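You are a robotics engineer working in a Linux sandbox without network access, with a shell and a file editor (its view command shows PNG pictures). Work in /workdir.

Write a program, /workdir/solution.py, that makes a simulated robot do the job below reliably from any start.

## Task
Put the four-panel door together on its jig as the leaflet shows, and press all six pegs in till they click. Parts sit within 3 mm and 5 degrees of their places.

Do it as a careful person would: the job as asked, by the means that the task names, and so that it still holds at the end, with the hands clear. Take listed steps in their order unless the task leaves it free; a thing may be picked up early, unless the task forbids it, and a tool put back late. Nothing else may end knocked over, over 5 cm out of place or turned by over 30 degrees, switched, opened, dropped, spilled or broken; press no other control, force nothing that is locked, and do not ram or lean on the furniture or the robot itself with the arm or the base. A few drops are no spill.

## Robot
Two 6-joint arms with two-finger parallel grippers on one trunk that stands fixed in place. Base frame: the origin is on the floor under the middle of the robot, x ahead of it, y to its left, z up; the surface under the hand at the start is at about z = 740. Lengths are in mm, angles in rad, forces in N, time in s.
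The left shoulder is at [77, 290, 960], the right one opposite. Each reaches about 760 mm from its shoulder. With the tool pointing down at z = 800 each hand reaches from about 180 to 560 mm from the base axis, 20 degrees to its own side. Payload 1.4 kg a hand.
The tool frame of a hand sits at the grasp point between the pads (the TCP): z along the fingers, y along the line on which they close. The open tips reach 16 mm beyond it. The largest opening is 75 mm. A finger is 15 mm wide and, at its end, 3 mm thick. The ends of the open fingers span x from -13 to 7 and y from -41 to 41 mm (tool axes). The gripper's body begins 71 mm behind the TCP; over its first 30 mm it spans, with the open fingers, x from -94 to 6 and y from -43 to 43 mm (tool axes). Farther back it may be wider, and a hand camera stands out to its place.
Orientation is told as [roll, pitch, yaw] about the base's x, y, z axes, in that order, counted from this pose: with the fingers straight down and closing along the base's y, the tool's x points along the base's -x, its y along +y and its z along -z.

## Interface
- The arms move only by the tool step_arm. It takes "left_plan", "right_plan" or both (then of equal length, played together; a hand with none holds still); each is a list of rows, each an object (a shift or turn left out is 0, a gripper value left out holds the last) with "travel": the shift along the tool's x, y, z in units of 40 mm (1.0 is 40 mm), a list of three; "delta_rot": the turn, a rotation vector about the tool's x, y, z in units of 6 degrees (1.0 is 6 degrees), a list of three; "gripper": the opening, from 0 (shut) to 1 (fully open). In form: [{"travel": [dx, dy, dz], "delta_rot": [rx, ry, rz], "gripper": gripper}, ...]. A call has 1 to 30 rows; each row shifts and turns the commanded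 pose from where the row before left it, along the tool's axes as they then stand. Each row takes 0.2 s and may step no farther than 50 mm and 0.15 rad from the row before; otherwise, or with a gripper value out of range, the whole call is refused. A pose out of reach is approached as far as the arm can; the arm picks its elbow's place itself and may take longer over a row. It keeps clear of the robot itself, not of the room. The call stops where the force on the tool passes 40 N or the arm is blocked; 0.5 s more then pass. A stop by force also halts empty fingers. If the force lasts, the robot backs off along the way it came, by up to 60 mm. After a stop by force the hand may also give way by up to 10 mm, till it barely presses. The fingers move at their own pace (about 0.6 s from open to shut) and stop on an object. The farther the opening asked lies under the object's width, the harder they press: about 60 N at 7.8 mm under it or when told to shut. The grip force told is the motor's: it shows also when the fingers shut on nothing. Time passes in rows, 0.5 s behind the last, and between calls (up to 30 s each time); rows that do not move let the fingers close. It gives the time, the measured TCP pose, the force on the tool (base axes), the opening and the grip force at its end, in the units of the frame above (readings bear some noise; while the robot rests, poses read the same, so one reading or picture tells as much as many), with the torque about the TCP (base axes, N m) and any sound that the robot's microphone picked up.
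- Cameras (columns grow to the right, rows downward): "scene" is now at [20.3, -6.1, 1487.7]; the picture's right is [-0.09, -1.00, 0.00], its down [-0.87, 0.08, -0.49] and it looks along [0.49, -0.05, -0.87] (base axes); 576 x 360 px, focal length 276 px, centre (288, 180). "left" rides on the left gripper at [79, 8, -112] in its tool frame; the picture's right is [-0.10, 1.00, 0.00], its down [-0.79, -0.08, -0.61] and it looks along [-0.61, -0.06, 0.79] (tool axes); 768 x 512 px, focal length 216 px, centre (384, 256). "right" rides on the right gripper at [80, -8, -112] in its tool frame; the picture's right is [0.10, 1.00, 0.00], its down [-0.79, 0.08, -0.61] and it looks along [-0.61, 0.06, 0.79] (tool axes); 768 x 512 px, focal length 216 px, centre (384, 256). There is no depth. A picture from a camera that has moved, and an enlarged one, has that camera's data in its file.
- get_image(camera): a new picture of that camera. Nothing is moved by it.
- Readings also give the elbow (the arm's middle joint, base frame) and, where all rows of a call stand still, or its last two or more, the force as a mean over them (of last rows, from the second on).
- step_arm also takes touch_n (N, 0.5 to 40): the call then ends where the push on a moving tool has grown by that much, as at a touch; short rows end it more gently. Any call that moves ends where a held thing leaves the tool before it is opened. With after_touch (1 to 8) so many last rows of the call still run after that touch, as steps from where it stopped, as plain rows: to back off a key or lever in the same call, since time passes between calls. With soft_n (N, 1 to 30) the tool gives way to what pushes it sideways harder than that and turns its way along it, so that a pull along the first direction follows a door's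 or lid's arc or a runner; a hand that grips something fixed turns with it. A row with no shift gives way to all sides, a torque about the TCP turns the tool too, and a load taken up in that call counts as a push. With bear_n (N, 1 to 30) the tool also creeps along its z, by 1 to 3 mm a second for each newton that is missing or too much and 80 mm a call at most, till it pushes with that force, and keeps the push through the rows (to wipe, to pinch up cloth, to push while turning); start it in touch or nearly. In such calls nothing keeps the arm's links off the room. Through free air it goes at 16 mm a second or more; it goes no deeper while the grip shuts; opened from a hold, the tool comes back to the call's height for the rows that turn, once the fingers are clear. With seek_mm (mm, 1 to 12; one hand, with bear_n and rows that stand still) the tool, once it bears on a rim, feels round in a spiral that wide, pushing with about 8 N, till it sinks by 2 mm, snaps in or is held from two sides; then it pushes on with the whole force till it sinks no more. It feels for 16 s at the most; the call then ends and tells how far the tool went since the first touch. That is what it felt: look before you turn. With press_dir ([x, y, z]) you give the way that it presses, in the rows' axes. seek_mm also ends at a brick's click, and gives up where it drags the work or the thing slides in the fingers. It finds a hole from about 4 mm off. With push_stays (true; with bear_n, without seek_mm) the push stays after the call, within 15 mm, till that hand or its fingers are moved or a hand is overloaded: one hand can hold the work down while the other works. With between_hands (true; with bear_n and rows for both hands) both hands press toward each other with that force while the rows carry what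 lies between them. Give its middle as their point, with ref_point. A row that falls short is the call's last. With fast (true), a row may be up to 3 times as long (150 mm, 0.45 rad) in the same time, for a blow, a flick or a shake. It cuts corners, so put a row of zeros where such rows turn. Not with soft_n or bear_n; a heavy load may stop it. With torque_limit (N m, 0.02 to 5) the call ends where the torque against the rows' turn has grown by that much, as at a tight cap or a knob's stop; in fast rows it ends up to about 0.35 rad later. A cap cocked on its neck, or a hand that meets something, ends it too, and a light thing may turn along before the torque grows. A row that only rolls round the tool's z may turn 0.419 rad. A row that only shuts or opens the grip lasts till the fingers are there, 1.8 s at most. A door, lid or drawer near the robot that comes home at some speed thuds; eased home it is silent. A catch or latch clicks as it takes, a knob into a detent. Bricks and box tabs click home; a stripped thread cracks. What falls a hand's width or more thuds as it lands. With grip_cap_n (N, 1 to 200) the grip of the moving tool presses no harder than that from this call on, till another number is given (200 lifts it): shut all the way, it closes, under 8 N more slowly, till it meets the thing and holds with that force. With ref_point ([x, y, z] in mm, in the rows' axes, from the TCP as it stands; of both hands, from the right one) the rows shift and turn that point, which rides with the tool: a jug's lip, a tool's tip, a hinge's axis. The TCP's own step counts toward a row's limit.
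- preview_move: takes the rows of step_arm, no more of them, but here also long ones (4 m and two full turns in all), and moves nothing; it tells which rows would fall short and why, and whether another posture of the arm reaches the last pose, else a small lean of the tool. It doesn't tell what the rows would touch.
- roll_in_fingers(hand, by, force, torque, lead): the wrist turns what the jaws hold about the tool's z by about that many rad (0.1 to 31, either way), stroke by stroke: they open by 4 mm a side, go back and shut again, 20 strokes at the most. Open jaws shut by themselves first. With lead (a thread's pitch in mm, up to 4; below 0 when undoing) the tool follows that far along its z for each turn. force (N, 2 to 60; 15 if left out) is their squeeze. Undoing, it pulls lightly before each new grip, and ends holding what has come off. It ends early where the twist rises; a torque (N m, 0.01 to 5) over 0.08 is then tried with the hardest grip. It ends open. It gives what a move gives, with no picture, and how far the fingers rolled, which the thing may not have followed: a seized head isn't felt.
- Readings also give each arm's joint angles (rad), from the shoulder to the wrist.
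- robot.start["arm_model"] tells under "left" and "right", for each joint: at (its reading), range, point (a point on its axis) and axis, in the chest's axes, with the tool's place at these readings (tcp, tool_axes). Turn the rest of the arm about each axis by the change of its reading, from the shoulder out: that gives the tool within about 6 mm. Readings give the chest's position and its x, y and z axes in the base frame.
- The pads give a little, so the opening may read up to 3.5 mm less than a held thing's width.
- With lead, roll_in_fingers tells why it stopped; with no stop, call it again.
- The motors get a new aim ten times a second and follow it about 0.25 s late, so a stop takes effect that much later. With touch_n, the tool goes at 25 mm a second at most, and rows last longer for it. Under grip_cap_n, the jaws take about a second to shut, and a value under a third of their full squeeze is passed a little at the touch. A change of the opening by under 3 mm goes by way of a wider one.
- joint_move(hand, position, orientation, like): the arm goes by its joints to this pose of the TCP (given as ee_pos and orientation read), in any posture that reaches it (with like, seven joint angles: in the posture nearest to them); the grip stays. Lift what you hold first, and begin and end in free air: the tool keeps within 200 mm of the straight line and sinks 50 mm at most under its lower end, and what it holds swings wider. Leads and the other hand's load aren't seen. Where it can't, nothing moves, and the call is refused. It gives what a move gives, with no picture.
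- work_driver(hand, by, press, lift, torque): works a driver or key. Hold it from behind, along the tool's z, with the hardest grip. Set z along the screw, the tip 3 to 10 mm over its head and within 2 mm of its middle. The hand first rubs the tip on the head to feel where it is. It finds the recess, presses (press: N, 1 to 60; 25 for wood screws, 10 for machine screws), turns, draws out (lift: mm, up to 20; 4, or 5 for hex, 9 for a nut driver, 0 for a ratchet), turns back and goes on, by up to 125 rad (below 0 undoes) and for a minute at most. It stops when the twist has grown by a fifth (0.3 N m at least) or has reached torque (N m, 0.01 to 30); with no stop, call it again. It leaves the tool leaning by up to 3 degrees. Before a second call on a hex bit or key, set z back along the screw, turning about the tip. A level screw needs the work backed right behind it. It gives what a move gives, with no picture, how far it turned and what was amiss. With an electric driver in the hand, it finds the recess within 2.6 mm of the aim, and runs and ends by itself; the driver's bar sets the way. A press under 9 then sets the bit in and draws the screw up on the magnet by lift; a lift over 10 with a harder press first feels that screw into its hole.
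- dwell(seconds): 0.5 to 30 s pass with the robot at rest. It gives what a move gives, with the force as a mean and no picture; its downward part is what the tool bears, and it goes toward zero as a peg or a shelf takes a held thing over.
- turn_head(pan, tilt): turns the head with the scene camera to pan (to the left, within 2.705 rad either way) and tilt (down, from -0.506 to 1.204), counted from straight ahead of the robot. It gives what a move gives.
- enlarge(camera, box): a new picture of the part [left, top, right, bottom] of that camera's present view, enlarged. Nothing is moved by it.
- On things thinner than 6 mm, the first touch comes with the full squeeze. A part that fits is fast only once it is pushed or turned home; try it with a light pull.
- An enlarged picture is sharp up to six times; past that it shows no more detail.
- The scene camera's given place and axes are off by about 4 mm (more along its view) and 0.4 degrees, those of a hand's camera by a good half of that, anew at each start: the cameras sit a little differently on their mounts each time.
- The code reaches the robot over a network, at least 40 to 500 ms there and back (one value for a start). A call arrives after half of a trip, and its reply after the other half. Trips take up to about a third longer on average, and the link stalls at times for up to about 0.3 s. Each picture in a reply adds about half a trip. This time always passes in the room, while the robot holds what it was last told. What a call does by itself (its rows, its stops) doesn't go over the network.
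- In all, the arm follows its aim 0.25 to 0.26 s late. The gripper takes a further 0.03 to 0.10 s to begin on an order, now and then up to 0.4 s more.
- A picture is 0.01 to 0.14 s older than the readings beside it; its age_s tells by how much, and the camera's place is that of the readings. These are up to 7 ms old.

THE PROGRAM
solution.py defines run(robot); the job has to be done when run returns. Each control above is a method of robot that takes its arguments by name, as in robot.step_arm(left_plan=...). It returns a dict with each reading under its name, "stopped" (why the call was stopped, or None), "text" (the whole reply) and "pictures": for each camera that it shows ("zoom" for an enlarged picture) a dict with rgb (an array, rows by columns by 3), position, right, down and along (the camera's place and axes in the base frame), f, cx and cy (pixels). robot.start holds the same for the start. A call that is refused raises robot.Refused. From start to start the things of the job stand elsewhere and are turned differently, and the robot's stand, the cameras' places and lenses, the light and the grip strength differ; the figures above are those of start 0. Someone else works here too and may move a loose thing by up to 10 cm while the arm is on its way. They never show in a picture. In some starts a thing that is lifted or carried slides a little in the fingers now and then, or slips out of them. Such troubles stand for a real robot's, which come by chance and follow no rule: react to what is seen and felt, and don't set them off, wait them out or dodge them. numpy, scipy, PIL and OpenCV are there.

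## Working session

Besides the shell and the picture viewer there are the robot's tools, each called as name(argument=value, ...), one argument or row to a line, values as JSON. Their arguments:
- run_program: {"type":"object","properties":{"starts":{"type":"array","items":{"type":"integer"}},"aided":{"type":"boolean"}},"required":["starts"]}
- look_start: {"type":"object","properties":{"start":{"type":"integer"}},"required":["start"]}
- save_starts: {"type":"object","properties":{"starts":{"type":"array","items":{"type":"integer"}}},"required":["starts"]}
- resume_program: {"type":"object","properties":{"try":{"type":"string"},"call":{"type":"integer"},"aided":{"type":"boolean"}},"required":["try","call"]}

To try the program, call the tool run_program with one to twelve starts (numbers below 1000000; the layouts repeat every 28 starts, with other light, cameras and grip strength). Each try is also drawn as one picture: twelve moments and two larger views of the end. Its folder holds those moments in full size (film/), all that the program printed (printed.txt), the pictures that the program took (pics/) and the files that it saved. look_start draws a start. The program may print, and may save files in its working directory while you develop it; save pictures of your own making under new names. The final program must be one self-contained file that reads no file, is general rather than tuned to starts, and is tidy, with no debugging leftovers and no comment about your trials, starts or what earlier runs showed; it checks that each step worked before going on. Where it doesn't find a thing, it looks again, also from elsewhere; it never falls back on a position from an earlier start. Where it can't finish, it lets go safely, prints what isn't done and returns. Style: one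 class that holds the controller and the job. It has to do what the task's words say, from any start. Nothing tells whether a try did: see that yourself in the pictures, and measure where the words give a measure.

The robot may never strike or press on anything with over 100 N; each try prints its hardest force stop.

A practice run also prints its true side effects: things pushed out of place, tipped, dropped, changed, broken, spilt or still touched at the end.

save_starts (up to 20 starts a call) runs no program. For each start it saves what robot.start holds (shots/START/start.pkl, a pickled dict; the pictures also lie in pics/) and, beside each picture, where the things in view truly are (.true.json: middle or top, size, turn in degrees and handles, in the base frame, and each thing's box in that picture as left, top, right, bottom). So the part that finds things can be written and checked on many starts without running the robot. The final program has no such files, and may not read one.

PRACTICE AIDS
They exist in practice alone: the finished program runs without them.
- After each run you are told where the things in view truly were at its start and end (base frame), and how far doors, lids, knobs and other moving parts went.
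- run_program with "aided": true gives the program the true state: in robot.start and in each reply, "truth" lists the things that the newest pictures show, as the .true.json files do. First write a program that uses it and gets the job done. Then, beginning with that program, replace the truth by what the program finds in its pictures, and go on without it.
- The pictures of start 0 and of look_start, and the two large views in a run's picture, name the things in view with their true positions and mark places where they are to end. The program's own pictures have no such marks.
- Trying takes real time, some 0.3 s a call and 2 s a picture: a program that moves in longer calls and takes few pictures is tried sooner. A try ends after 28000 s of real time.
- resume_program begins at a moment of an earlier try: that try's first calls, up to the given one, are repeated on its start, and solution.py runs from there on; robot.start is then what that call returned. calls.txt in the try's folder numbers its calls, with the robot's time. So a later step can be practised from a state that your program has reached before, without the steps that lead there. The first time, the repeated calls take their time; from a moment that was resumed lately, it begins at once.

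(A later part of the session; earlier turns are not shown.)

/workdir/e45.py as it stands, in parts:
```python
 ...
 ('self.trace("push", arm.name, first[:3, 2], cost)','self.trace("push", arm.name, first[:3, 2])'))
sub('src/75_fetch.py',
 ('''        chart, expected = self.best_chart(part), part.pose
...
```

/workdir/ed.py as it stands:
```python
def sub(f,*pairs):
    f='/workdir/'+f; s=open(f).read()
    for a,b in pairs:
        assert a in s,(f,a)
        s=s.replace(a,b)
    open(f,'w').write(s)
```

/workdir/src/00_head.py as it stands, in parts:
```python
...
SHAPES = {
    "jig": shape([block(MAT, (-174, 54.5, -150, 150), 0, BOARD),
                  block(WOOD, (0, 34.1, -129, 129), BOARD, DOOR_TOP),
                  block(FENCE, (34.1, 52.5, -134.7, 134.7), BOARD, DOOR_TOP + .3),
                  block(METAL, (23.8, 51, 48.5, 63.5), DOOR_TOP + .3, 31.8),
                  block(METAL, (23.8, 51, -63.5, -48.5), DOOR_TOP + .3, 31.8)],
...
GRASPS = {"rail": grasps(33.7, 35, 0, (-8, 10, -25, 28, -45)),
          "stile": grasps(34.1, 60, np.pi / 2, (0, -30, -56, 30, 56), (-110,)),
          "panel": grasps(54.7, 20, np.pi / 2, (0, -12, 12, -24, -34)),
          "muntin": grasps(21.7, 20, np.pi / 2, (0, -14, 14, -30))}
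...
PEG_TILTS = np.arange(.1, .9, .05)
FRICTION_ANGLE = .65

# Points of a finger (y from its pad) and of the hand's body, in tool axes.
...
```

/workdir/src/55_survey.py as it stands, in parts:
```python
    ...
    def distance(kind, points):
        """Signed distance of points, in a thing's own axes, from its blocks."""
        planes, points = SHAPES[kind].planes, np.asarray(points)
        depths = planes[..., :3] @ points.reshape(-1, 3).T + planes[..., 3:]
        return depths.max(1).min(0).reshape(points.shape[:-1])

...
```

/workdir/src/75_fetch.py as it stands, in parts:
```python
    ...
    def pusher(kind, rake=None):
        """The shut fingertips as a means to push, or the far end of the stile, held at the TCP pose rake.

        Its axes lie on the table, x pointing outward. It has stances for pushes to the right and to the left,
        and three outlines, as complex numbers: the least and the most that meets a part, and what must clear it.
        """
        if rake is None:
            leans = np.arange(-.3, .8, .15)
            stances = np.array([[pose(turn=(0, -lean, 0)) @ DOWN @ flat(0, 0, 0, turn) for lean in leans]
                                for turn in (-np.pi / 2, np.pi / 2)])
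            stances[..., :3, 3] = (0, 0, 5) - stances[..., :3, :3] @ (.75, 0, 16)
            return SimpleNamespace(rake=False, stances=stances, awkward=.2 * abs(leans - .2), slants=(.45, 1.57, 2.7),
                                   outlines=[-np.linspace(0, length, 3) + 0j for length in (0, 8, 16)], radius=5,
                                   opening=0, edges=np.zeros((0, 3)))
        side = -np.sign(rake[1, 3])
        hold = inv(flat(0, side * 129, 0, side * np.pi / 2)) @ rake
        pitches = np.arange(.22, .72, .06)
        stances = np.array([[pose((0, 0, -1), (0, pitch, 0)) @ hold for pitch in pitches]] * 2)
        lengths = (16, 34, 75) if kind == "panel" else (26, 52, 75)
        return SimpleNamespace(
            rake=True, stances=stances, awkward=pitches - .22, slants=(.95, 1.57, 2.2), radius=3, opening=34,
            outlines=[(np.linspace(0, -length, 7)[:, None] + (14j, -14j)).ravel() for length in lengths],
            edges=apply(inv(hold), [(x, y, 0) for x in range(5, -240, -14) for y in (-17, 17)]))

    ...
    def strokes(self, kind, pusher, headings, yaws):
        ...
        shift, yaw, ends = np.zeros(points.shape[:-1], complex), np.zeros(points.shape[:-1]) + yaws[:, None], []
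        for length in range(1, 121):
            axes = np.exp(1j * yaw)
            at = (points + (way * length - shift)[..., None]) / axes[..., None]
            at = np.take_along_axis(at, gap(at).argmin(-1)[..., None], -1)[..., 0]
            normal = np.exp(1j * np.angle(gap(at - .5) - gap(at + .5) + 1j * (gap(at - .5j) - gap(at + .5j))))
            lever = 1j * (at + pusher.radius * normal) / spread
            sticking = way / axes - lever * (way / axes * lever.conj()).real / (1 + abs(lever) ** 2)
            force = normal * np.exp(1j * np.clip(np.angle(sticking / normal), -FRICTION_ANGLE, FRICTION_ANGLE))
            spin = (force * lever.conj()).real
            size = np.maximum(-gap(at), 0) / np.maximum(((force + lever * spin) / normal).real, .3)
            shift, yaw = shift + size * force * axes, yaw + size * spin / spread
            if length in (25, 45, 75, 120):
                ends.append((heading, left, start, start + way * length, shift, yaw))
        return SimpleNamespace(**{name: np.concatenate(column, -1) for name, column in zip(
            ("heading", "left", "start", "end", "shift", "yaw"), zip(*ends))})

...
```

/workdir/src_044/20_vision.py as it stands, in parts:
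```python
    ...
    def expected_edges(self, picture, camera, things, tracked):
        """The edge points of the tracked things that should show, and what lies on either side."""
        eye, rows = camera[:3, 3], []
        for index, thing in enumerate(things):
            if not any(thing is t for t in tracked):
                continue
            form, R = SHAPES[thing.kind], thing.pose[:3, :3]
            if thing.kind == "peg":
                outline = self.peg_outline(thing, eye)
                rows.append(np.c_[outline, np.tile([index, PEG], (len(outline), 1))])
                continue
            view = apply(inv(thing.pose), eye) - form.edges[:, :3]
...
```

View /workdir/view.png

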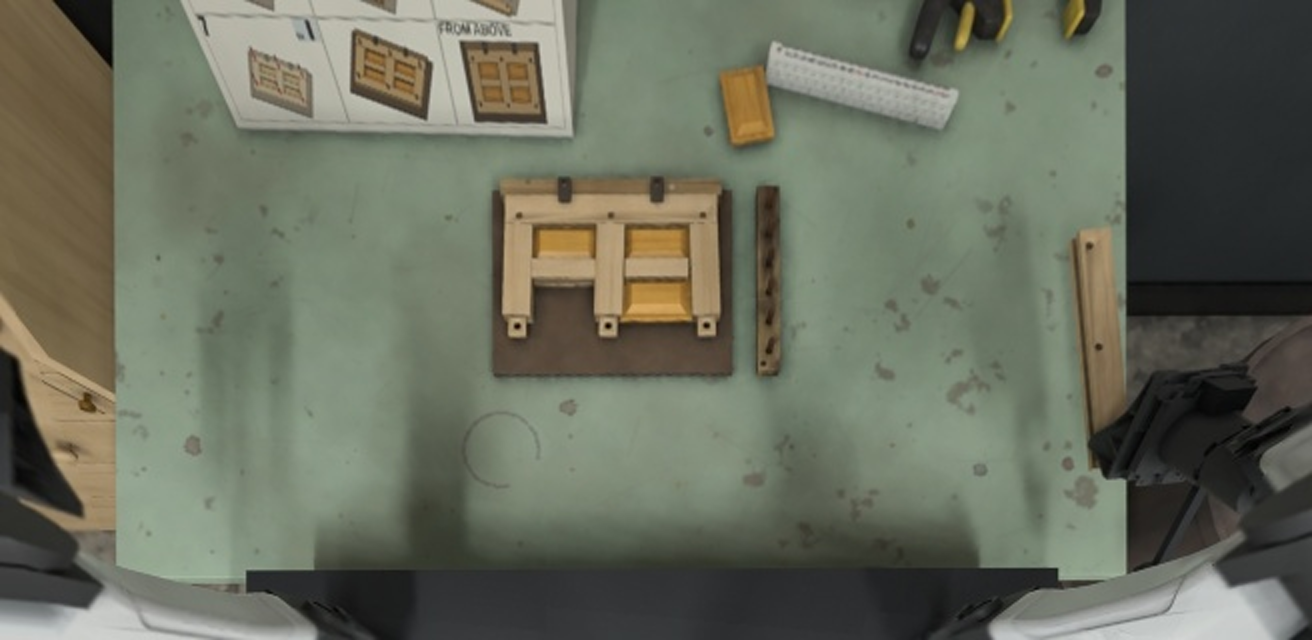

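```bash
cd /workdir; ls exp; cat exp/e31.py; cat t22.py
```

```text
dev.py
e1.py
e10.py
e11.py
e12.py
e13.py
e14.py
e15.py
e16.py
e17.py
e18.py
e2.py
e3.py
e30.py
e31.py
e32.py
e33.py
e4.py
e40.py
e5.py
e6.py
e7.py
e8.py
e9.py
full.py
def run(robot):
    c,res=begin(robot,None)
    try:
        for arm in c.arms.values(): c.persist(c.calibrate,arm)
        c.persist(c.survey)
        for arm in c.arms.values(): c.persist(c.find_bearings,arm)
        def step():
            far=[p for p in c.things if p.kind in GRASPS and not np.isfinite(c.grasp_costs(p,[p.pose]).min())]
            if not far: return False
            p=max(far,key=lambda t:t.pose[0,3]-abs(t.pose[1,3])/2); LOG("FAR",p.kind,p.pose[:2,3],np.degrees(yaw_of(p.pose)))
            before=[t for t in c.loose(p.kind) if t is not p]
            c.fetch(p)
            p=max(c.loose(p.kind),key=lambda t:min([np.linalg.norm(t.pose[:3,3]-b.pose[:3,3]) for b in before]+[1e3]))
            cost=c.grasp_costs(p,[p.pose]); LOG("FETCHED",p.kind,p.pose[:2,3],np.degrees(yaw_of(p.pose)),cost.min())
            if np.isfinite(cost.min()):
                a,k=np.unravel_index(cost.argmin(),cost.shape); arm=c.arms[HANDS[a]]
                c.pick(arm,p,GRASPS[p.kind].poses[k]); c.release(arm); print("fetched",p.kind,c.robot.n)
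            return True
        for k in range(2):
            if not c.persist(step) or c.robot.n>170: break
    except (OverBudget,Setback) as e: print("END",repr(e))
    for arm in c.arms.values(): c.robot.n=0; c.park(arm)
LIMIT=300
import sys; sys.path.insert(0,'.')
from tools import *
import types,time,glob,json
src=open('src/00_head.py').read()+"\n\n"+"".join(open(f).read() for f in sorted(glob.glob('src/[1-8]*.py')))
exec(src)
np.set_printoptions(precision=1,suppress=True,linewidth=200)
def controller(s,dx=0):
    f=[f for f in sorted(glob.glob('runs/0[34][1-8]_start*/cp_01.pkl')) if int(f.split('start')[1].split('/')[0])%28==s%28]
    if not f: return None
    n,start,st=pickle.load(open(f[0],'rb'))
    c=DoorAssembly(SimpleNamespace(start=start)); c.trace=lambda *a:None
    for k in('things','jig','clutter'): setattr(c,k,st[k])
    tr=[t for t in json.load(open(f'shots/{s%28}/pics/000_scene.true.json'))['things'] if 'peg' in t['name']]
    pg=min(tr,key=lambda t:t['centre'][0])['centre']; e=c.jig.pose[:2,3]-(pg[0]+151,pg[1]+194)
    for a,d in zip(c.arms.values(),dx): a.shift=np.array([e[0]+d,e[1],0])
    c.tool=lambda a:moved(a.read,a.shift)
    return c
if __name__=='__main__':
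  rng=np.random.default_rng(0); dx=eval(sys.argv[1])
  for s in map(int,sys.argv[2:]):
    c=controller(s,dx)
    if c is None: print(s,'no cp'); continue
    for kind in('rail','panel','panel','muntin','panel','stile'):
      for _ in range({'rail':3,'panel':1,'muntin':2,'stile':1}[kind]+(kind=='panel' and not c.loose('muntin'))):
            p=min(c.loose(kind),key=lambda t:(c.grasp_costs(t,[t.pose]).min(),t.pose[0,3]))
            for again in range(5):
              if not np.isfinite(c.grasp_costs(p,[p.pose]).min()):
                tr=[]; c.trace=lambda *a:tr.append(a[1:]); t0=time.time()
                try: ch=c.best_chart(p)
                except Setback as e: print(s,kind,'BEYOND REACH',p.pose[:2,3],flush=True); break
                t1=time.time()-t0; charts=[t for t in tr if len(t)==3]
                path=[(*p.pose[:2,3].round().tolist(),round(np.degrees(yaw_of(p.pose))))]
                pu=c.pusher(kind,GRASPS['stile'].poses[-1] if ch.rake else None)
                for k in range(16):
                        st=c.best_stroke(ch,pu,p)
                        if k and ch.relieved.take(c.cells(ch,*p.pose[:2,3],0j,yaw_of(p.pose))): path.append('RELIEF'); break
                        if st.cost>ch.cost+(4 if k else 20): path.append('RISE'); break
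                        T=st.goal; d=twist(p.pose,T); m=np.linalg.norm(d[:2])+30*abs(d[5])
                        p.pose=moved(T,np.r_[rng.normal(size=2)*m*.08,0,0,0,rng.normal()*m*.003]); path.append((*p.pose[:2,3].round().tolist(),round(np.degrees(yaw_of(p.pose)))))
                        if c.grasp_costs(p,[p.pose]).min()<4.5+k/2: break
                else: path.append('LIMIT')
                print(s,kind,'%.0fs'%t1,charts,len(path)-1,path[0],path[-2:] if isinstance(path[-1],str) else path[-1],flush=True)
            c.things=[t for t in c.things if t is not p]
```

```bash
cd /workdir && for d in runs/04[2345]_start*; do n=$(grep -c "chart.*True" $d/log.txt); if [ "$n" != "0" ]; then s=${d##*start}; echo "$d L$((s%28)) rakecharts $n rakepick $(grep -c 'route None.*110\.' $d/log.txt) strokes $(grep -c '\] lowered' $d/log.txt) stileslips $(grep -c 'SETBACK the stile slipped' $d/log.txt) calls $(tail -1 $d/log.txt | cut -d' ' -f1)"; fi; done
```

```text
runs/042_start0 L0 rakecharts  rakepick  strokes  stileslips  calls 
runs/043_start196 L0 rakecharts 2 rakepick 1 strokes 4 stileslips 0 calls [638]
runs/043_start197 L1 rakecharts 2 rakepick 1 strokes 3 stileslips 1 calls [656]
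runs/043_start199 L3 rakecharts 10 rakepick 2 strokes 10 stileslips 0 calls [841]
runs/043_start207 L11 rakecharts 4 rakepick 2 strokes 5 stileslips 1 calls [736]
runs/043_start210 L14 rakecharts 4 rakepick 2 strokes 3 stileslips 1 calls [693]
runs/043_start213 L17 rakecharts 2 rakepick 1 strokes 3 stileslips 0 calls [607]
runs/043_start215 L19 rakecharts 2 rakepick 1 strokes 8 stileslips 0 calls [676]
runs/043_start223 L27 rakecharts 1 rakepick 1 strokes 6 stileslips 0 calls [647]
runs/044_start1008 L0 rakecharts 2 rakepick 1 strokes 3 stileslips 0 calls [643]
runs/044_start1011 L3 rakecharts 2 rakepick 1 strokes 5 stileslips 0 calls [722]
runs/044_start1013 L5 rakecharts 2 rakepick 1 strokes 2 stileslips 0 calls [650]
runs/044_start1015 L7 rakecharts 2 rakepick 1 strokes 2 stileslips 0 calls [527]
runs/044_start1019 L11 rakecharts 11 rakepick 10 strokes 9 stileslips 2 calls [596]
runs/044_start1022 L14 rakecharts 2 rakepick 1 strokes 4 stileslips 0 calls [604]
runs/044_start1027 L19 rakecharts 2 rakepick 1 strokes 2 stileslips 0 calls [565]
runs/044_start1035 L27 rakecharts 1 rakepick 1 strokes 6 stileslips 0 calls [602]
runs/045_start1013 L5 rakecharts 2 rakepick 1 strokes 3 stileslips 0 calls [545]
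runs/045_start1019 L11 rakecharts 15 rakepick 7 strokes 26 stileslips 5 calls [1101]
runs/045_start1021 L13 rakecharts 1 rakepick 1 strokes 6 stileslips 0 calls [414]grep: runs/042_start0/log.txt: No such file or directory
grep: runs/042_start0/log.txt: No such file or directory
grep: runs/042_start0/log.txt: No such file or directory
grep: runs/042_start0/log.txt: No such file or directory
tail: cannot open 'runs/042_start0/log.txt' for reading: No such file or directory
```

```bash
cd /workdir && cat > t55.py <<'E'
from off import *
import re
num=r'-?\d+\.?\d*'
data=[]
for f in sorted(glob.glob('runs/0[34]*_start*/log.txt')):
    if int(f[5:8])<34: continue
    prev=st=None; rake=False; found=[]; err=None
    for l in open(f):
        w=l.split()
        if len(w)<2: continue
        v=[float(x) for x in re.findall(num,l.split(']',1)[1])] if ']' in l else []
        if w[1]=='found': found.append((w[2][:2],v))
        elif w[1]=='stroke' and len(v)==8: st=v; rake=False; err=None
        elif w[1]=='look' and 'st*' in l: rake=True
        elif w[1]=='pushed' and '[' in l.split(']',1)[1]: err=v
        elif w[1]=='SETBACK': prev=None
        elif w[1]=='stroked':
            kind=min(found,key=lambda k:abs((k[1][5]-v[2]+90)%180-90))[0] if found else '?'
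            if prev and st and err and rake: data.append((f,kind,prev,st,err,v))
            prev=v; st=None; found=[]
        elif w[1]=='=====': prev=None
print(len(data))
pickle.dump(data,open('rakes.pkl','wb'))
D=DoorAssembly
def sim(kind,pusher,outline,p0,yaw0,a,b,heading,fa,aside,extra):
    corners=SHAPES[kind].corners; spread=np.linalg.norm(corners[corners[:,2]==0][0,:2])
    gap=lambda z:D.distance(kind,np.stack([z.real,z.imag,np.full(z.shape,9)],-1))-pusher.radius
    way=(b-a)/abs(b-a); points=a-p0+aside*way+np.exp(1j*heading)*outline
    shift=np.zeros(len(fa),complex); yaw=np.zeros(len(fa))+yaw0
    for length in range(1,int(abs(b-a)+extra)+1):
        axes=np.exp(1j*yaw)
        at=(points+(way*length-shift)[:,None])/axes[:,None]
        at=np.take_along_axis(at,gap(at).argmin(-1)[...,None],-1)[...,0]
        normal=np.exp(1j*np.angle(gap(at-.5)-gap(at+.5)+1j*(gap(at-.5j)-gap(at+.5j))))
        lever=1j*(at+pusher.radius*normal)/spread
        sticking=way/axes-lever*(way/axes*lever.conj()).real/(1+abs(lever)**2)
        force=normal*np.exp(1j*np.clip(np.angle(sticking/normal),-fa,fa))
        spin=(force*lever.conj()).real
        size=np.maximum(-gap(at),0)/np.maximum(((force+lever*spin)/normal).real,.3)
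        shift,yaw=shift+size*force*axes,yaw+size*spin/spread
    return shift,yaw
fa=np.array([.05,.15,.25,.35,.45,.55,.65,.8])
K={'pa':'panel','mu':'muntin','ra':'rail'}
for extra in (0,-3):
  E=[]
  for f,kind,prev,st,err,v in data:
    if kind not in K: continue
    kind=K[kind]; pu=D.pusher(kind,GRASPS['stile'].poses[-1])
    r=[sim(kind,pu,o,complex(*prev[:2]),np.radians(prev[2]),complex(*st[1:3]),complex(*st[3:5]),np.radians(st[5]),fa,s,extra) for s,o in zip((-3j,3j),pu.outlines)]
    sh=(r[0][0]+r[1][0])/2; yw=(r[0][1]+r[1][1])/2
    e=complex(*v[:2])-complex(*prev[:2])-sh
    E.append(np.r_[abs(e),(e/np.exp(1j*np.radians(st[5]))).real,abs((v[2]-np.degrees(yw)+90)%180-90)])
  E=np.array(E); n=len(fa)
  print(extra,len(E),'\n |e|',E[:,:n].mean(0),np.median(E[:,:n],0),'\n outward',E[:,n:2*n].mean(0),'\n yaw',E[:,2*n:].mean(0))
E
python3 t55.py
```

```text
166
0 166 
 |e| [22.7 22.1 21.6 21.7 22.4 23.2 24.  24.6] [13.3 11.5 10.7 10.8 12.7 12.5 13.2 14. ] 
 outward [ 7.6  9.3 10.8 12.3 13.5 14.7 15.5 16.2] 
 yaw [10.7 10.4 10.3 10.1 10.2 10.2 10.2 10.2]
-3 166 
 |e| [22.1 21.5 21.  21.  21.6 22.3 22.9 23.5] [12.2 11.3 10.4 10.6 11.7 11.8 11.5 12.5] 
 outward [ 7.   8.6 10.1 11.5 12.6 13.7 14.5 15.2] 
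 yaw [10.4 10.2 10.   9.9  9.9  9.9  9.9  9.8]
```

```bash
cd /workdir && cat >> t55.py <<'E'
print()
E=[]
for f,kind,prev,st,err,v in data:
    if kind not in K or int(f[5:8])<41: continue
    kind=K[kind]; pu=D.pusher(kind,GRASPS['stile'].poses[-1]); h=np.exp(1j*np.radians(st[5]))
    r=[sim(kind,pu,o,complex(*prev[:2]),np.radians(prev[2]),complex(*st[1:3]),complex(*st[3:5]),np.radians(st[5]),fa,s,-2) for s,o in zip((-3j,3j),pu.outlines)]
    sh=(r[0][0]+r[1][0])/2/h; yw=(r[0][1]+r[1][1])/2
    act=(complex(*v[:2])-complex(*prev[:2]))/h; w=(complex(*st[3:5])-complex(*st[1:3]))/h
    c2=lambda z:'(%4.0f %4.0f)'%(z.real,z.imag)
    print(f[5:-8].ljust(14),kind[:2],'st',int(st[6]),'way',c2(w),'act',c2(act),'fa.15',c2(sh[1]),'.35',c2(sh[3]),'.65',c2(sh[6]),'yaw act %4.0f  %4.0f %4.0f'%((v[2]-prev[2]+90)%180-90,np.degrees(yw[1])-prev[2],np.degrees(yw[6])-prev[2]))
    E.append(np.r_[abs(act-sh),(act-sh).real])
E=np.array(E); print(E.mean(0),np.median(E,0),sep='\n')
E
python3 t55.py | tail -n +11
```

```text
043_start196   mu st 5 way ( -70  -97) act ( -14  -71) fa.15 ( -21  -66) .35 ( -21  -67) .65 ( -21  -67) yaw act   49    65   63
043_start196   mu st 3 way ( -70  -97) act ( -22  -73) fa.15 ( -20  -76) .35 ( -38  -76) .65 ( -54  -76) yaw act   20    20   18
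043_start196   mu st 6 way ( -70  -97) act ( -23  -79) fa.15 (  -3  -63) .35 ( -21  -76) .65 ( -64  -87) yaw act   29    24   -1
043_start197   mu st 4 way (  -1 -120) act ( -24  -94) fa.15 ( -25  -93) .35 ( -22  -93) .65 ( -21  -94) yaw act  -20   -32  -35
043_start197   mu st 3 way ( -44  -61) act ( -38  -36) fa.15 ( -23  -34) .35 ( -28  -32) .65 ( -33  -31) yaw act  -13   -25  -27
043_start199   mu st 2 way ( -44   60) act ( -17   48) fa.15 ( -12   33) .35 ( -12   33) .65 ( -11   34) yaw act  -24   -37  -37
043_start199   mu st 5 way (   0  -45) act (   4    0) fa.15 (  -0  -35) .35 (  -0  -35) .65 (  -0  -35) yaw act    0    -1   -1
043_start199   mu st 5 way (   1 -120) act (   1   -1) fa.15 ( -24  -88) .35 ( -24  -88) .65 ( -22  -90) yaw act    0   -43  -42
043_start199   mu st 5 way (   1 -120) act ( -30  -73) fa.15 ( -24  -85) .35 ( -24  -86) .65 ( -22  -86) yaw act  -35   -44  -45
043_start207   pa st 1 way ( -71  -97) act ( -49  -65) fa.15 ( -59  -38) .35 ( -58  -46) .65 ( -58  -48) yaw act   -3   -21  -28
043_start207   pa st 2 way ( -71  -97) act ( -38  -41) fa.15 ( -58  -34) .35 ( -57  -43) .65 ( -57  -46) yaw act  -19   -20  -28
043_start210   pa st 3 way (   1  -75) act (   2  -63) fa.15 (   2  -62) .35 (   1  -62) .65 (   1  -62) yaw act    0    -0    0
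043_start210   pa st 4 way ( -71  -96) act ( -41  -18) fa.15 ( -60  -39) .35 ( -59  -47) .65 ( -59  -49) yaw act  -31   -21  -27
043_start213   mu st 3 way ( -71  -97) act ( -14  -69) fa.15 ( -21  -64) .35 ( -21  -65) .65 ( -21  -65) yaw act   53    64   63
043_start213   mu st 2 way ( -44  -61) act ( -10  -41) fa.15 ( -11  -42) .35 ( -21  -42) .65 ( -30  -42) yaw act   14    13   10
043_start213   mu st 4 way ( -71  -97) act ( -25  -75) fa.15 ( -19  -76) .35 ( -38  -76) .65 ( -54  -76) yaw act   18    19   17
043_start215   mu st 6 way (  26  -37) act (   4  -20) fa.15 (  15   -8) .35 (  17  -10) .65 (  17  -12) yaw act   24     9   15
043_start215   mu st 3 way (  -0 -120) act (  -3 -111) fa.15 (  26  -73) .35 (  10  -97) .65 (   3 -106) yaw act  -18    34   18
043_start215   mu st 4 way (  -0 -120) act (  -0 -114) fa.15 (  27  -71) .35 (  10  -96) .65 (   3 -105) yaw act  -19    34   17
043_start215   mu st 2 way (  15  -20) act (   3  -10) fa.15 (   5  -10) .35 (   6  -10) .65 (   6  -10) yaw act  -14    -8   -8
043_start215   mu st 2 way (  15  -20) act (   1   -9) fa.15 (   1   -8) .35 (   3   -8) .65 (   6   -8) yaw act   -4    -6   -7
043_start215   mu st 1 way (  15  -20) act (   1  -14) fa.15 (   1  -10) .35 (   3  -10) .65 (   7  -10) yaw act    0    -3   -4
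043_start223   mu st 1 way (  -0   45) act (   1   33) fa.15 (   1   34) .35 (   1   34) .65 (   1   34) yaw act   -1    -1   -1
043_start223   mu st 2 way ( -44   61) act ( -12   31) fa.15 ( -17   28) .35 ( -15   29) .65 ( -15   29) yaw act  -39   -29  -29
043_start223   mu st 1 way ( -70  -97) act ( -54  -80) fa.15 ( -67  -75) .35 ( -66  -77) .65 ( -66  -78) yaw act   -9   -14  -12
043_start223   mu st 1 way ( -26  -36) act (  -3  -22) fa.15 ( -15  -21) .35 ( -15  -21) .65 ( -15  -21) yaw act  -10    -1   -1
044_start1008  mu st 5 way ( -70  -97) act ( -14  -74) fa.15 ( -21  -66) .35 ( -21  -66) .65 ( -21  -67) yaw act   51    64   63
044_start1008  mu st 4 way ( -70  -97) act ( -22  -78) fa.15 ( -19  -77) .35 ( -37  -78) .65 ( -55  -77) yaw act   17    18   17
044_start1008  mu st 3 way (   1 -120) act (   2 -107) fa.15 (  23  -87) .35 (   4  -94) .65 (  -8  -93) yaw act   -2   -15  -38
044_start1011  mu st 3 way ( -44  -60) act ( -11  -45) fa.15 ( -20  -29) .35 ( -18  -32) .65 ( -14  -35) yaw act   27    34   34
044_start1011  mu st 5 way ( -44  -60) act ( -11  -30) fa.15 ( -14  -28) .35 ( -15  -28) .65 ( -15  -27) yaw act   40    41   41
044_start1011  mu st 5 way ( -45  -60) act ( -12  -32) fa.15 ( -11  -32) .35 ( -17  -32) .65 ( -24  -32) yaw act   27    28   28
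044_start1011  mu st 1 way ( -15  -20) act (  -2   -9) fa.15 (  -7   -8) .35 (  -6   -9) .65 (  -6   -9) yaw act   -3     1   -0
044_start1011  mu st 3 way (  26   36) act (   9   30) fa.15 (  17   29) .35 (  20   28) .65 (  20   28) yaw act   23     2    2
044_start1013  pa st 0 way ( -70  -97) act ( -41  -63) fa.15 ( -46  -25) .35 ( -46  -31) .65 ( -46  -53) yaw act   -1    -7    1
044_start1013  pa st 3 way (   1 -120) act ( -17 -101) fa.15 (  -3 -104) .35 ( -13 -101) .65 ( -15 -101) yaw act  -26   -15  -22
044_start1015  mu st 3 way ( -71  -97) act ( -26  -66) fa.15 ( -71  -70) .35 ( -68  -69) .65 ( -68  -72) yaw act  -29   -20  -23
044_start1015  mu st 3 way ( -71  -97) act ( -56  -82) fa.15 ( -64  -84) .35 ( -63  -86) .65 ( -63  -86) yaw act   -6    -2   -1
044_start1019  pa st 1 way ( -27  -36) act (  -4  -21) fa.15 (  -4  -22) .35 (  -9  -22) .65 ( -16  -23) yaw act   -3    -8   -4
044_start1019  pa st 1 way ( -26  -36) act (  -0  -12) fa.15 ( -11  -18) .35 ( -17  -22) .65 ( -18  -24) yaw act  -20   -10   -2
044_start1019  pa st 4 way ( -27   36) act (   3   20) fa.15 (  -0   17) .35 (  -3   18) .65 (  -7   18) yaw act  -26   -17  -24
044_start1022  pa st 3 way (   0  -75) act (   0  -63) fa.15 (   1  -62) .35 (   0  -62) .65 (   0  -62) yaw act    0    -0   -0
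044_start1022  pa st 2 way ( -71  -97) act ( -18   -3) fa.15 ( -53  -35) .35 ( -53  -34) .65 ( -53  -34) yaw act   -1   -38  -37
044_start1022  pa st 3 way (   1 -120) act (  -7 -106) fa.15 (  -3 -102) .35 ( -11 -102) .65 ( -14 -102) yaw act  -17   -18  -19
044_start1022  pa st 4 way ( -70  -97) act ( -36   -7) fa.15 ( -53  -36) .35 ( -54  -35) .65 ( -54  -35) yaw act  -41   -38  -37
044_start1027  mu st 3 way ( -27  -36) act ( -18   -9) fa.15 ( -11  -16) .35 ( -14  -16) .65 ( -16  -16) yaw act   -1   -14  -14
044_start1035  mu st 1 way (  -0   45) act (   1   38) fa.15 (   0   33) .35 (   0   33) .65 (   1   34) yaw act   -1    -0   -1
044_start1035  mu st 2 way ( -44   61) act ( -12   32) fa.15 ( -17   28) .35 ( -16   29) .65 ( -15   30) yaw act  -41   -29  -30
044_start1035  mu st 1 way ( -71  -97) act ( -52  -78) fa.15 ( -67  -72) .35 ( -66  -75) .65 ( -66  -76) yaw act   -9   -15  -13
044_start1035  mu st 6 way ( -71  -97) act ( -26  -84) fa.15 ( -11  -81) .35 ( -30  -83) .65 ( -60  -83) yaw act   -5     3   -5
045_start1013  pa st 0 way ( -70  -97) act (   1   -2) fa.15 ( -23   -2) .35 ( -23   -6) .65 ( -25  -14) yaw act    0     2   -4
045_start1013  pa st 0 way ( -70  -97) act ( -47  -68) fa.15 ( -23   -2) .35 ( -23   -6) .65 ( -24  -14) yaw act    3     2   -4
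045_start1013  pa st 3 way (   1 -120) act ( -18 -100) fa.15 ( -15  -99) .35 ( -20  -97) .65 ( -20  -97) yaw act  -27   -25  -28
045_start1019  pa st 3 way (   0  -75) act (  -2  -40) fa.15 ( -18  -41) .35 ( -18  -41) .65 ( -20  -42) yaw act  -35   -31  -30
045_start1019  pa st 0 way ( -15  -20) act (  -1    0) fa.15 (  -1   -4) .35 (  -2   -4) .65 (  -4   -5) yaw act    0    -6   -3
045_start1019  pa st 0 way ( -44  -61) act (  -7  -37) fa.15 ( -35  -17) .35 ( -34  -23) .65 ( -35  -31) yaw act  -13    -1  -13
045_start1019  pa st 0 way (  26   37) act (  21   25) fa.15 (  16   27) .35 (  20   26) .65 (  20   26) yaw act   -7    -6   -3
045_start1019  pa st 3 way (  -0   25) act (   4   17) fa.15 (   2   13) .35 (   2   13) .65 (   2   13) yaw act   -7    -5   -5
045_start1019  pa st 1 way ( -27  -36) act (  -4  -17) fa.15 (  -4  -17) .35 (  -6  -17) .65 (  -8  -17) yaw act   14    12   13
045_start1019  pa st 1 way ( -15  -20) act (  -1  -11) fa.15 (  -1   -9) .35 (  -3   -9) .65 (  -6  -10) yaw act   -4    -3    1
045_start1019  pa st 4 way ( -26   37) act (   1   12) fa.15 (   0   18) .35 (  -3   18) .65 (  -7   19) yaw act  -19   -18  -24
045_start1019  pa st 2 way (  27   36) act (   6   21) fa.15 (   8   26) .35 (  10   26) .65 (  10   26) yaw act   18    18   20
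045_start1019  pa st 1 way ( -27  -36) act (  -8  -26) fa.15 (  -4  -26) .35 (  -9  -26) .65 ( -16  -26) yaw act    2     3    6
045_start1019  pa st 3 way ( -15  -20) act (   1  -11) fa.15 (  -1   -7) .35 (  -2   -7) .65 (  -3   -7) yaw act   10     6    9
045_start1019  pa st 3 way (  -0   25) act (   4    7) fa.15 (   3    8) .35 (   4    8) .65 (   4    8) yaw act  -11   -10  -10
045_start1019  pa st 4 way ( -27   36) act (   1   15) fa.15 (  -1   17) .35 (  -4   17) .65 (  -7   18) yaw act  -22   -18  -24
045_start1019  pa st 1 way ( -15   20) act (  -3   12) fa.15 (  -1    9) .35 (  -3    9) .65 (  -6    9) yaw act    1     1   -1
045_start1019  pa st 2 way (  43   61) act (   6   46) fa.15 (  17   48) .35 (  17   48) .65 (  17   48) yaw act   42    38   40
045_start1019  pa st 2 way ( -15   20) act (  -0    7) fa.15 (  -1    7) .35 (  -3    7) .65 (  -3    7) yaw act   -4    -3   -5
045_start1019  pa st 2 way (  -0   25) act (   1    6) fa.15 (  -1    4) .35 (   0    5) .65 (   2    6) yaw act   -6    -6   -4
045_start1019  pa st 1 way (   0  -25) act (  -2   -4) fa.15 (  -2   -7) .35 (  -2   -7) .65 (  -2   -7) yaw act   -4    -5   -5
045_start1019  pa st 2 way (  43  -61) act (  37   -9) fa.15 (  35  -13) .35 (  35  -20) .65 (  36  -28) yaw act   35    29   31
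045_start1019  pa st 1 way (  -0  -45) act (   9  -32) fa.15 (   5  -27) .35 (   7  -28) .65 (   9  -28) yaw act   14    13   12
045_start1019  pa st 1 way (  -0  -75) act (  -0  -66) fa.15 (   0  -62) .35 (  -4  -62) .65 (  -5  -62) yaw act   -3    -4   -6
045_start1019  pa st 1 way (  14  -20) act (   1  -12) fa.15 (   1   -9) .35 (   3   -9) .65 (   4   -9) yaw act   -6    -1   -3
045_start1019  pa st 3 way ( -71  -97) act ( -56  -57) fa.15 ( -61  -40) .35 ( -59  -48) .65 ( -59  -50) yaw act  -16   -22  -28
045_start1021  pa st 0 way (  26  -37) act (   7  -16) fa.15 (   4  -16) .35 (   4  -16) .65 (   4  -16) yaw act  -25   -27  -27
045_start1021  pa st 0 way ( -44  -61) act (  -4  -31) fa.15 ( -22  -41) .35 ( -27  -41) .65 ( -36  -49) yaw act  -20   -13   -2
045_start1021  pa st 1 way ( -26  -36) act (  -8  -18) fa.15 (  -6  -16) .35 (  -9  -16) .65 ( -18  -17) yaw act  -13   -21  -13
045_start1021  pa st 0 way ( -26  -37) act (  -4  -22) fa.15 (  -2  -23) .35 (  -7  -23) .65 ( -14  -25) yaw act    8    -4    2
045_start1021  pa st 0 way ( -26  -36) act (  -0  -11) fa.15 (  -5  -14) .35 ( -19  -21) .65 ( -18  -21) yaw act  -14   -14   -4
[14.4 13.4 12.5 12.5 13.1 13.8 14.4 15.   0.8  2.   3.2  4.7  5.8  6.7  7.5  8. ]
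[7.1 5.8 6.2 7.4 8.4 8.6 9.3 9.1 0.6 0.9 1.9 2.8 3.8 4.1 4.5 4.4]
```

```bash
cd /workdir && cat > e47.py <<'E'
from ed import sub
sub('src/00_head.py',('FRICTION_ANGLE = .65\n',''))
sub('src/75_fetch.py',
 ('''                                   opening=0, edges=np.zeros((0, 3)))''','''                                   friction=.65, opening=0, edges=np.zeros((0, 3)))'''),
 ('''slants=(.95, 1.57, 2.2), radius=3, opening=34,''','''slants=(.95, 1.57, 2.2), radius=3, friction=.18, opening=34,'''),
 ('-FRICTION_ANGLE, FRICTION_ANGLE','-pusher.friction, pusher.friction'))
sub('src/20_vision.py',
 ('''        eye, rows = camera[:3, 3], []
''','''        eye, rows = camera[:3, 3], [np.zeros((0, 8))]
'''))
E
python3 e47.py && sed -i 's/for k in(.things.,.jig.,.clutter.): setattr(c,k,st\[k\])/&\n    c.rack=c.things[1]/' t22.py && nproc && (for dx in "0,0" "-8,-8" "8,8"; do (timeout 560 python3 t22.py "$dx" 11 14 13 3 5 > "o_$dx.txt" 2>&1 &) ; done; sleep 200; tail -n 30 o_*.txt | cut -c1-220)
```

```text
2
==> o_-8,-8.txt <==
11 rail 6s [('left', False, 4.2)] 3 (688.0, 380.0, 90) (601.0, 561.0, 31)
11 panel 7s [('right', False, 1.5)] 1 (660.0, -337.0, 21) (637.0, -374.0, 53)
11 panel 27s [('left', True, inf), ('right', True, 6.8)] 3 (744.0, -48.0, 148) (691.0, -192.0, 116)
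14 panel 34s [('left', True, inf), ('right', True, 9.6)] 4 (720.0, -43.0, 10) (670.0, -259.0, -63)
13 panel 9s [('right', False, 1.4)] 1 (578.0, -369.0, 175) (576.0, -346.0, 143)
13 panel 11s [('right', True, 3.5)] 2 (714.0, -556.0, 104) (655.0, -585.0, 96)
3 muntin 37s [('right', False, 25.4), ('left', True, 6.8), ('right', True, 4.8)] 3 (700.0, -66.0, 22) (673.0, -134.0, 86)
5 panel 18s [('left', True, 8.5), ('right', True, 5.6)] 2 (740.0, -102.0, 176) (674.0, -192.0, 145)

==> o_0,0.txt <==
11 rail 6s [('left', False, 3.8)] 3 (688.0, 380.0, 90) (613.0, 465.0, 48)
11 panel 7s [('right', False, 1.5)] 1 (660.0, -337.0, 21) (637.0, -374.0, 53)
11 panel 29s [('left', True, 25.2), ('right', True, 6.5)] 3 (744.0, -48.0, 148) (691.0, -192.0, 116)
14 panel 35s [('left', True, inf), ('right', True, 8.0)] 4 (720.0, -43.0, 10) (647.0, -269.0, -67)
13 panel 9s [('right', False, 1.4)] 1 (578.0, -369.0, 175) (578.0, -350.0, 154)
13 panel 13s [('right', True, 3.3)] 2 (714.0, -556.0, 104) (655.0, -585.0, 96)
3 muntin 36s [('right', False, 15.8), ('left', True, 5.3), ('right', True, 4.0)] 1 (700.0, -66.0, 22) (683.0, -124.0, 88)
5 panel 15s [('left', True, 6.9), ('right', True, 5.3)] 3 (740.0, -102.0, 176) (651.0, -248.0, 143)

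==> o_8,8.txt <==
11 rail 6s [('left', False, 3.5)] 2 (688.0, 380.0, 90) (630.0, 484.0, 61)
11 panel 6s [('right', False, 1.4)] 1 (660.0, -337.0, 21) (667.0, -357.0, 52)
11 panel 28s [('left', True, 14.2), ('right', True, 6.1)] 2 (744.0, -48.0, 148) (698.0, -173.0, 120)
14 panel 34s [('left', True, inf), ('right', True, 7.2)] 3 (720.0, -43.0, 10) (691.0, -254.0, -38)
13 panel 12s [('right', True, 3.3)] 2 (714.0, -556.0, 104) (641.0, -576.0, 78)
3 muntin 8s [('right', False, 4.3)] 2 (700.0, -66.0, 22) (665.0, -136.0, 87)
5 panel 29s [('left', True, 5.6), ('right', True, 4.8)] 3 (740.0, -102.0, 176) (662.0, -257.0, 140)
```

```bash
cd /workdir && for s in 1012 1013 1014 1018 1020 1023 1028 1029; do echo "== $s"; awk '/===== \(.peg/{f=1} f' runs/045_start$s/log.txt | grep "peg at\|pressed\|NO CLICK\|SOUND\|STOP\|=====" | sed 's/st(.*//; s/SOUND heard://; s/ \[[-0-9. ]*\]$//' | cut -c1-70 | tr '\n' ' ' | sed 's/\[[0-9]*\] =====/\n/g; s/  */ /g' | awk '{n=gsub(/peg at/,"peg at"); if(n>1) print}'; done
```

```text
== 1012
 ('peg', 9.3, -112.0) [515] peg at [ -0.2 -0.3 -14. ] [1.7 0.8 1.5] [516] pressed 8 [517] pressed 12 [518] pressed 16 [519] pressed 20 [520] pressed 24 [521] peg at [ -1. -0.5 -14.3] [-2.3 0.3 24.7] [524] NO CLICK [534] pop pop [544] peg at [ -0.2 -0.9 -12.1] [-0.8 -0.3 0.8] [545] snap snap [545] pressed 8 
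== 1013
 ('peg', 9.3, 0) [440] peg at [-0.2 -1.2 -1.5] [-1.6 -0.6 3.9] [447] peg at [ -0.6 -1. -12. ] [0.8 0.7 1.3] [448] snap snap [448] pressed 8 
== 1014
 ('peg', 9.3, 0) [384] peg at [2.9 1.2 1. ] [-1.2 -0.7 7.4] [391] peg at [ -0.7 -0.8 -11.1] [-0.3 0.7 0.4] [392] snap snap [392] pressed 8 
== 1018
 ('peg', 9.3, 0) [503] peg at [ 5.7 -0.5 0.7] [-1. -2.1 7.4] [510] peg at [ -0.4 -0.5 -11. ] [0.9 0.4 1.2] [511] snap snap [511] pressed 8 
== 1020
 ('peg', 9.3, 112.0) [396] peg at [ 3. -0.6 -0.7] [-4. -1.9 6.3] [403] peg at [ 1.3 0.1 -10.7] [ 0.5 -0.1 1.2] [404] snap snap [404] pressed 8 
== 1023
 ('peg', 9.3, 112.0) [387] peg at [ 0.8 -0.3 -12.4] [-0.2 0.8 -0.1] [388] pressed 8 [389] pressed 12 [390] pressed 16 [391] STOPPED stopped in row 2 (left hand): the arm was blocked (hand [392] peg at [ 2. -0.6 -14.1] [-0.9 0.9 2.2] [395] NO CLICK [420] peg at [ 0.7 0.1 -13.7] [ 1.3 -0.9 1.4] [421] snap | stops so far: 1 snap [421] pressed 8 
 ('peg', 9.3, -112.0) [475] peg at [ 3.9 -1.1 1.3] [-0.5 0.3 9.9] [482] peg at [ -0.6 -0.5 -12.6] [ 0.4 -0.8 3. ] [483] snap | stops so far: 1 snap [483] pressed 8 
 ('peg', -120.7, 112.0) [511] peg at [4. 2.7 0.5] [-0.6 0.5 8.4] [518] peg at [ -1.2 -1.7 -12.9] [-1.7 -1.5 1.2] [519] snap | stops so far: 1 snap [519] pressed 8 
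== 1028
 ('peg', 9.3, 0) [403] peg at [ 1.4 0.5 -1.2] [-2.3 -1.9 4.7] [410] peg at [ -0.1 -0.3 -12.6] [1. 0.9 0.9] [411] snap snap [411] pressed 8 
== 1029
 ('peg', 9.3, 112.0) [501] peg at [-0.3 -1.4 -0.8] [-2.8 -0.4 5.1] [508] peg at [-0.4 -0.6 -0.8] [-2.4 -0.7 3.1] [515] peg at [-0.8 -0.6 -5. ] [0.1 0.9 1. ] [522] peg at [ -0.6 -0.9 -12.6] [1.4 0.5 1.1] [523] snap snap [523] pressed 8 
```

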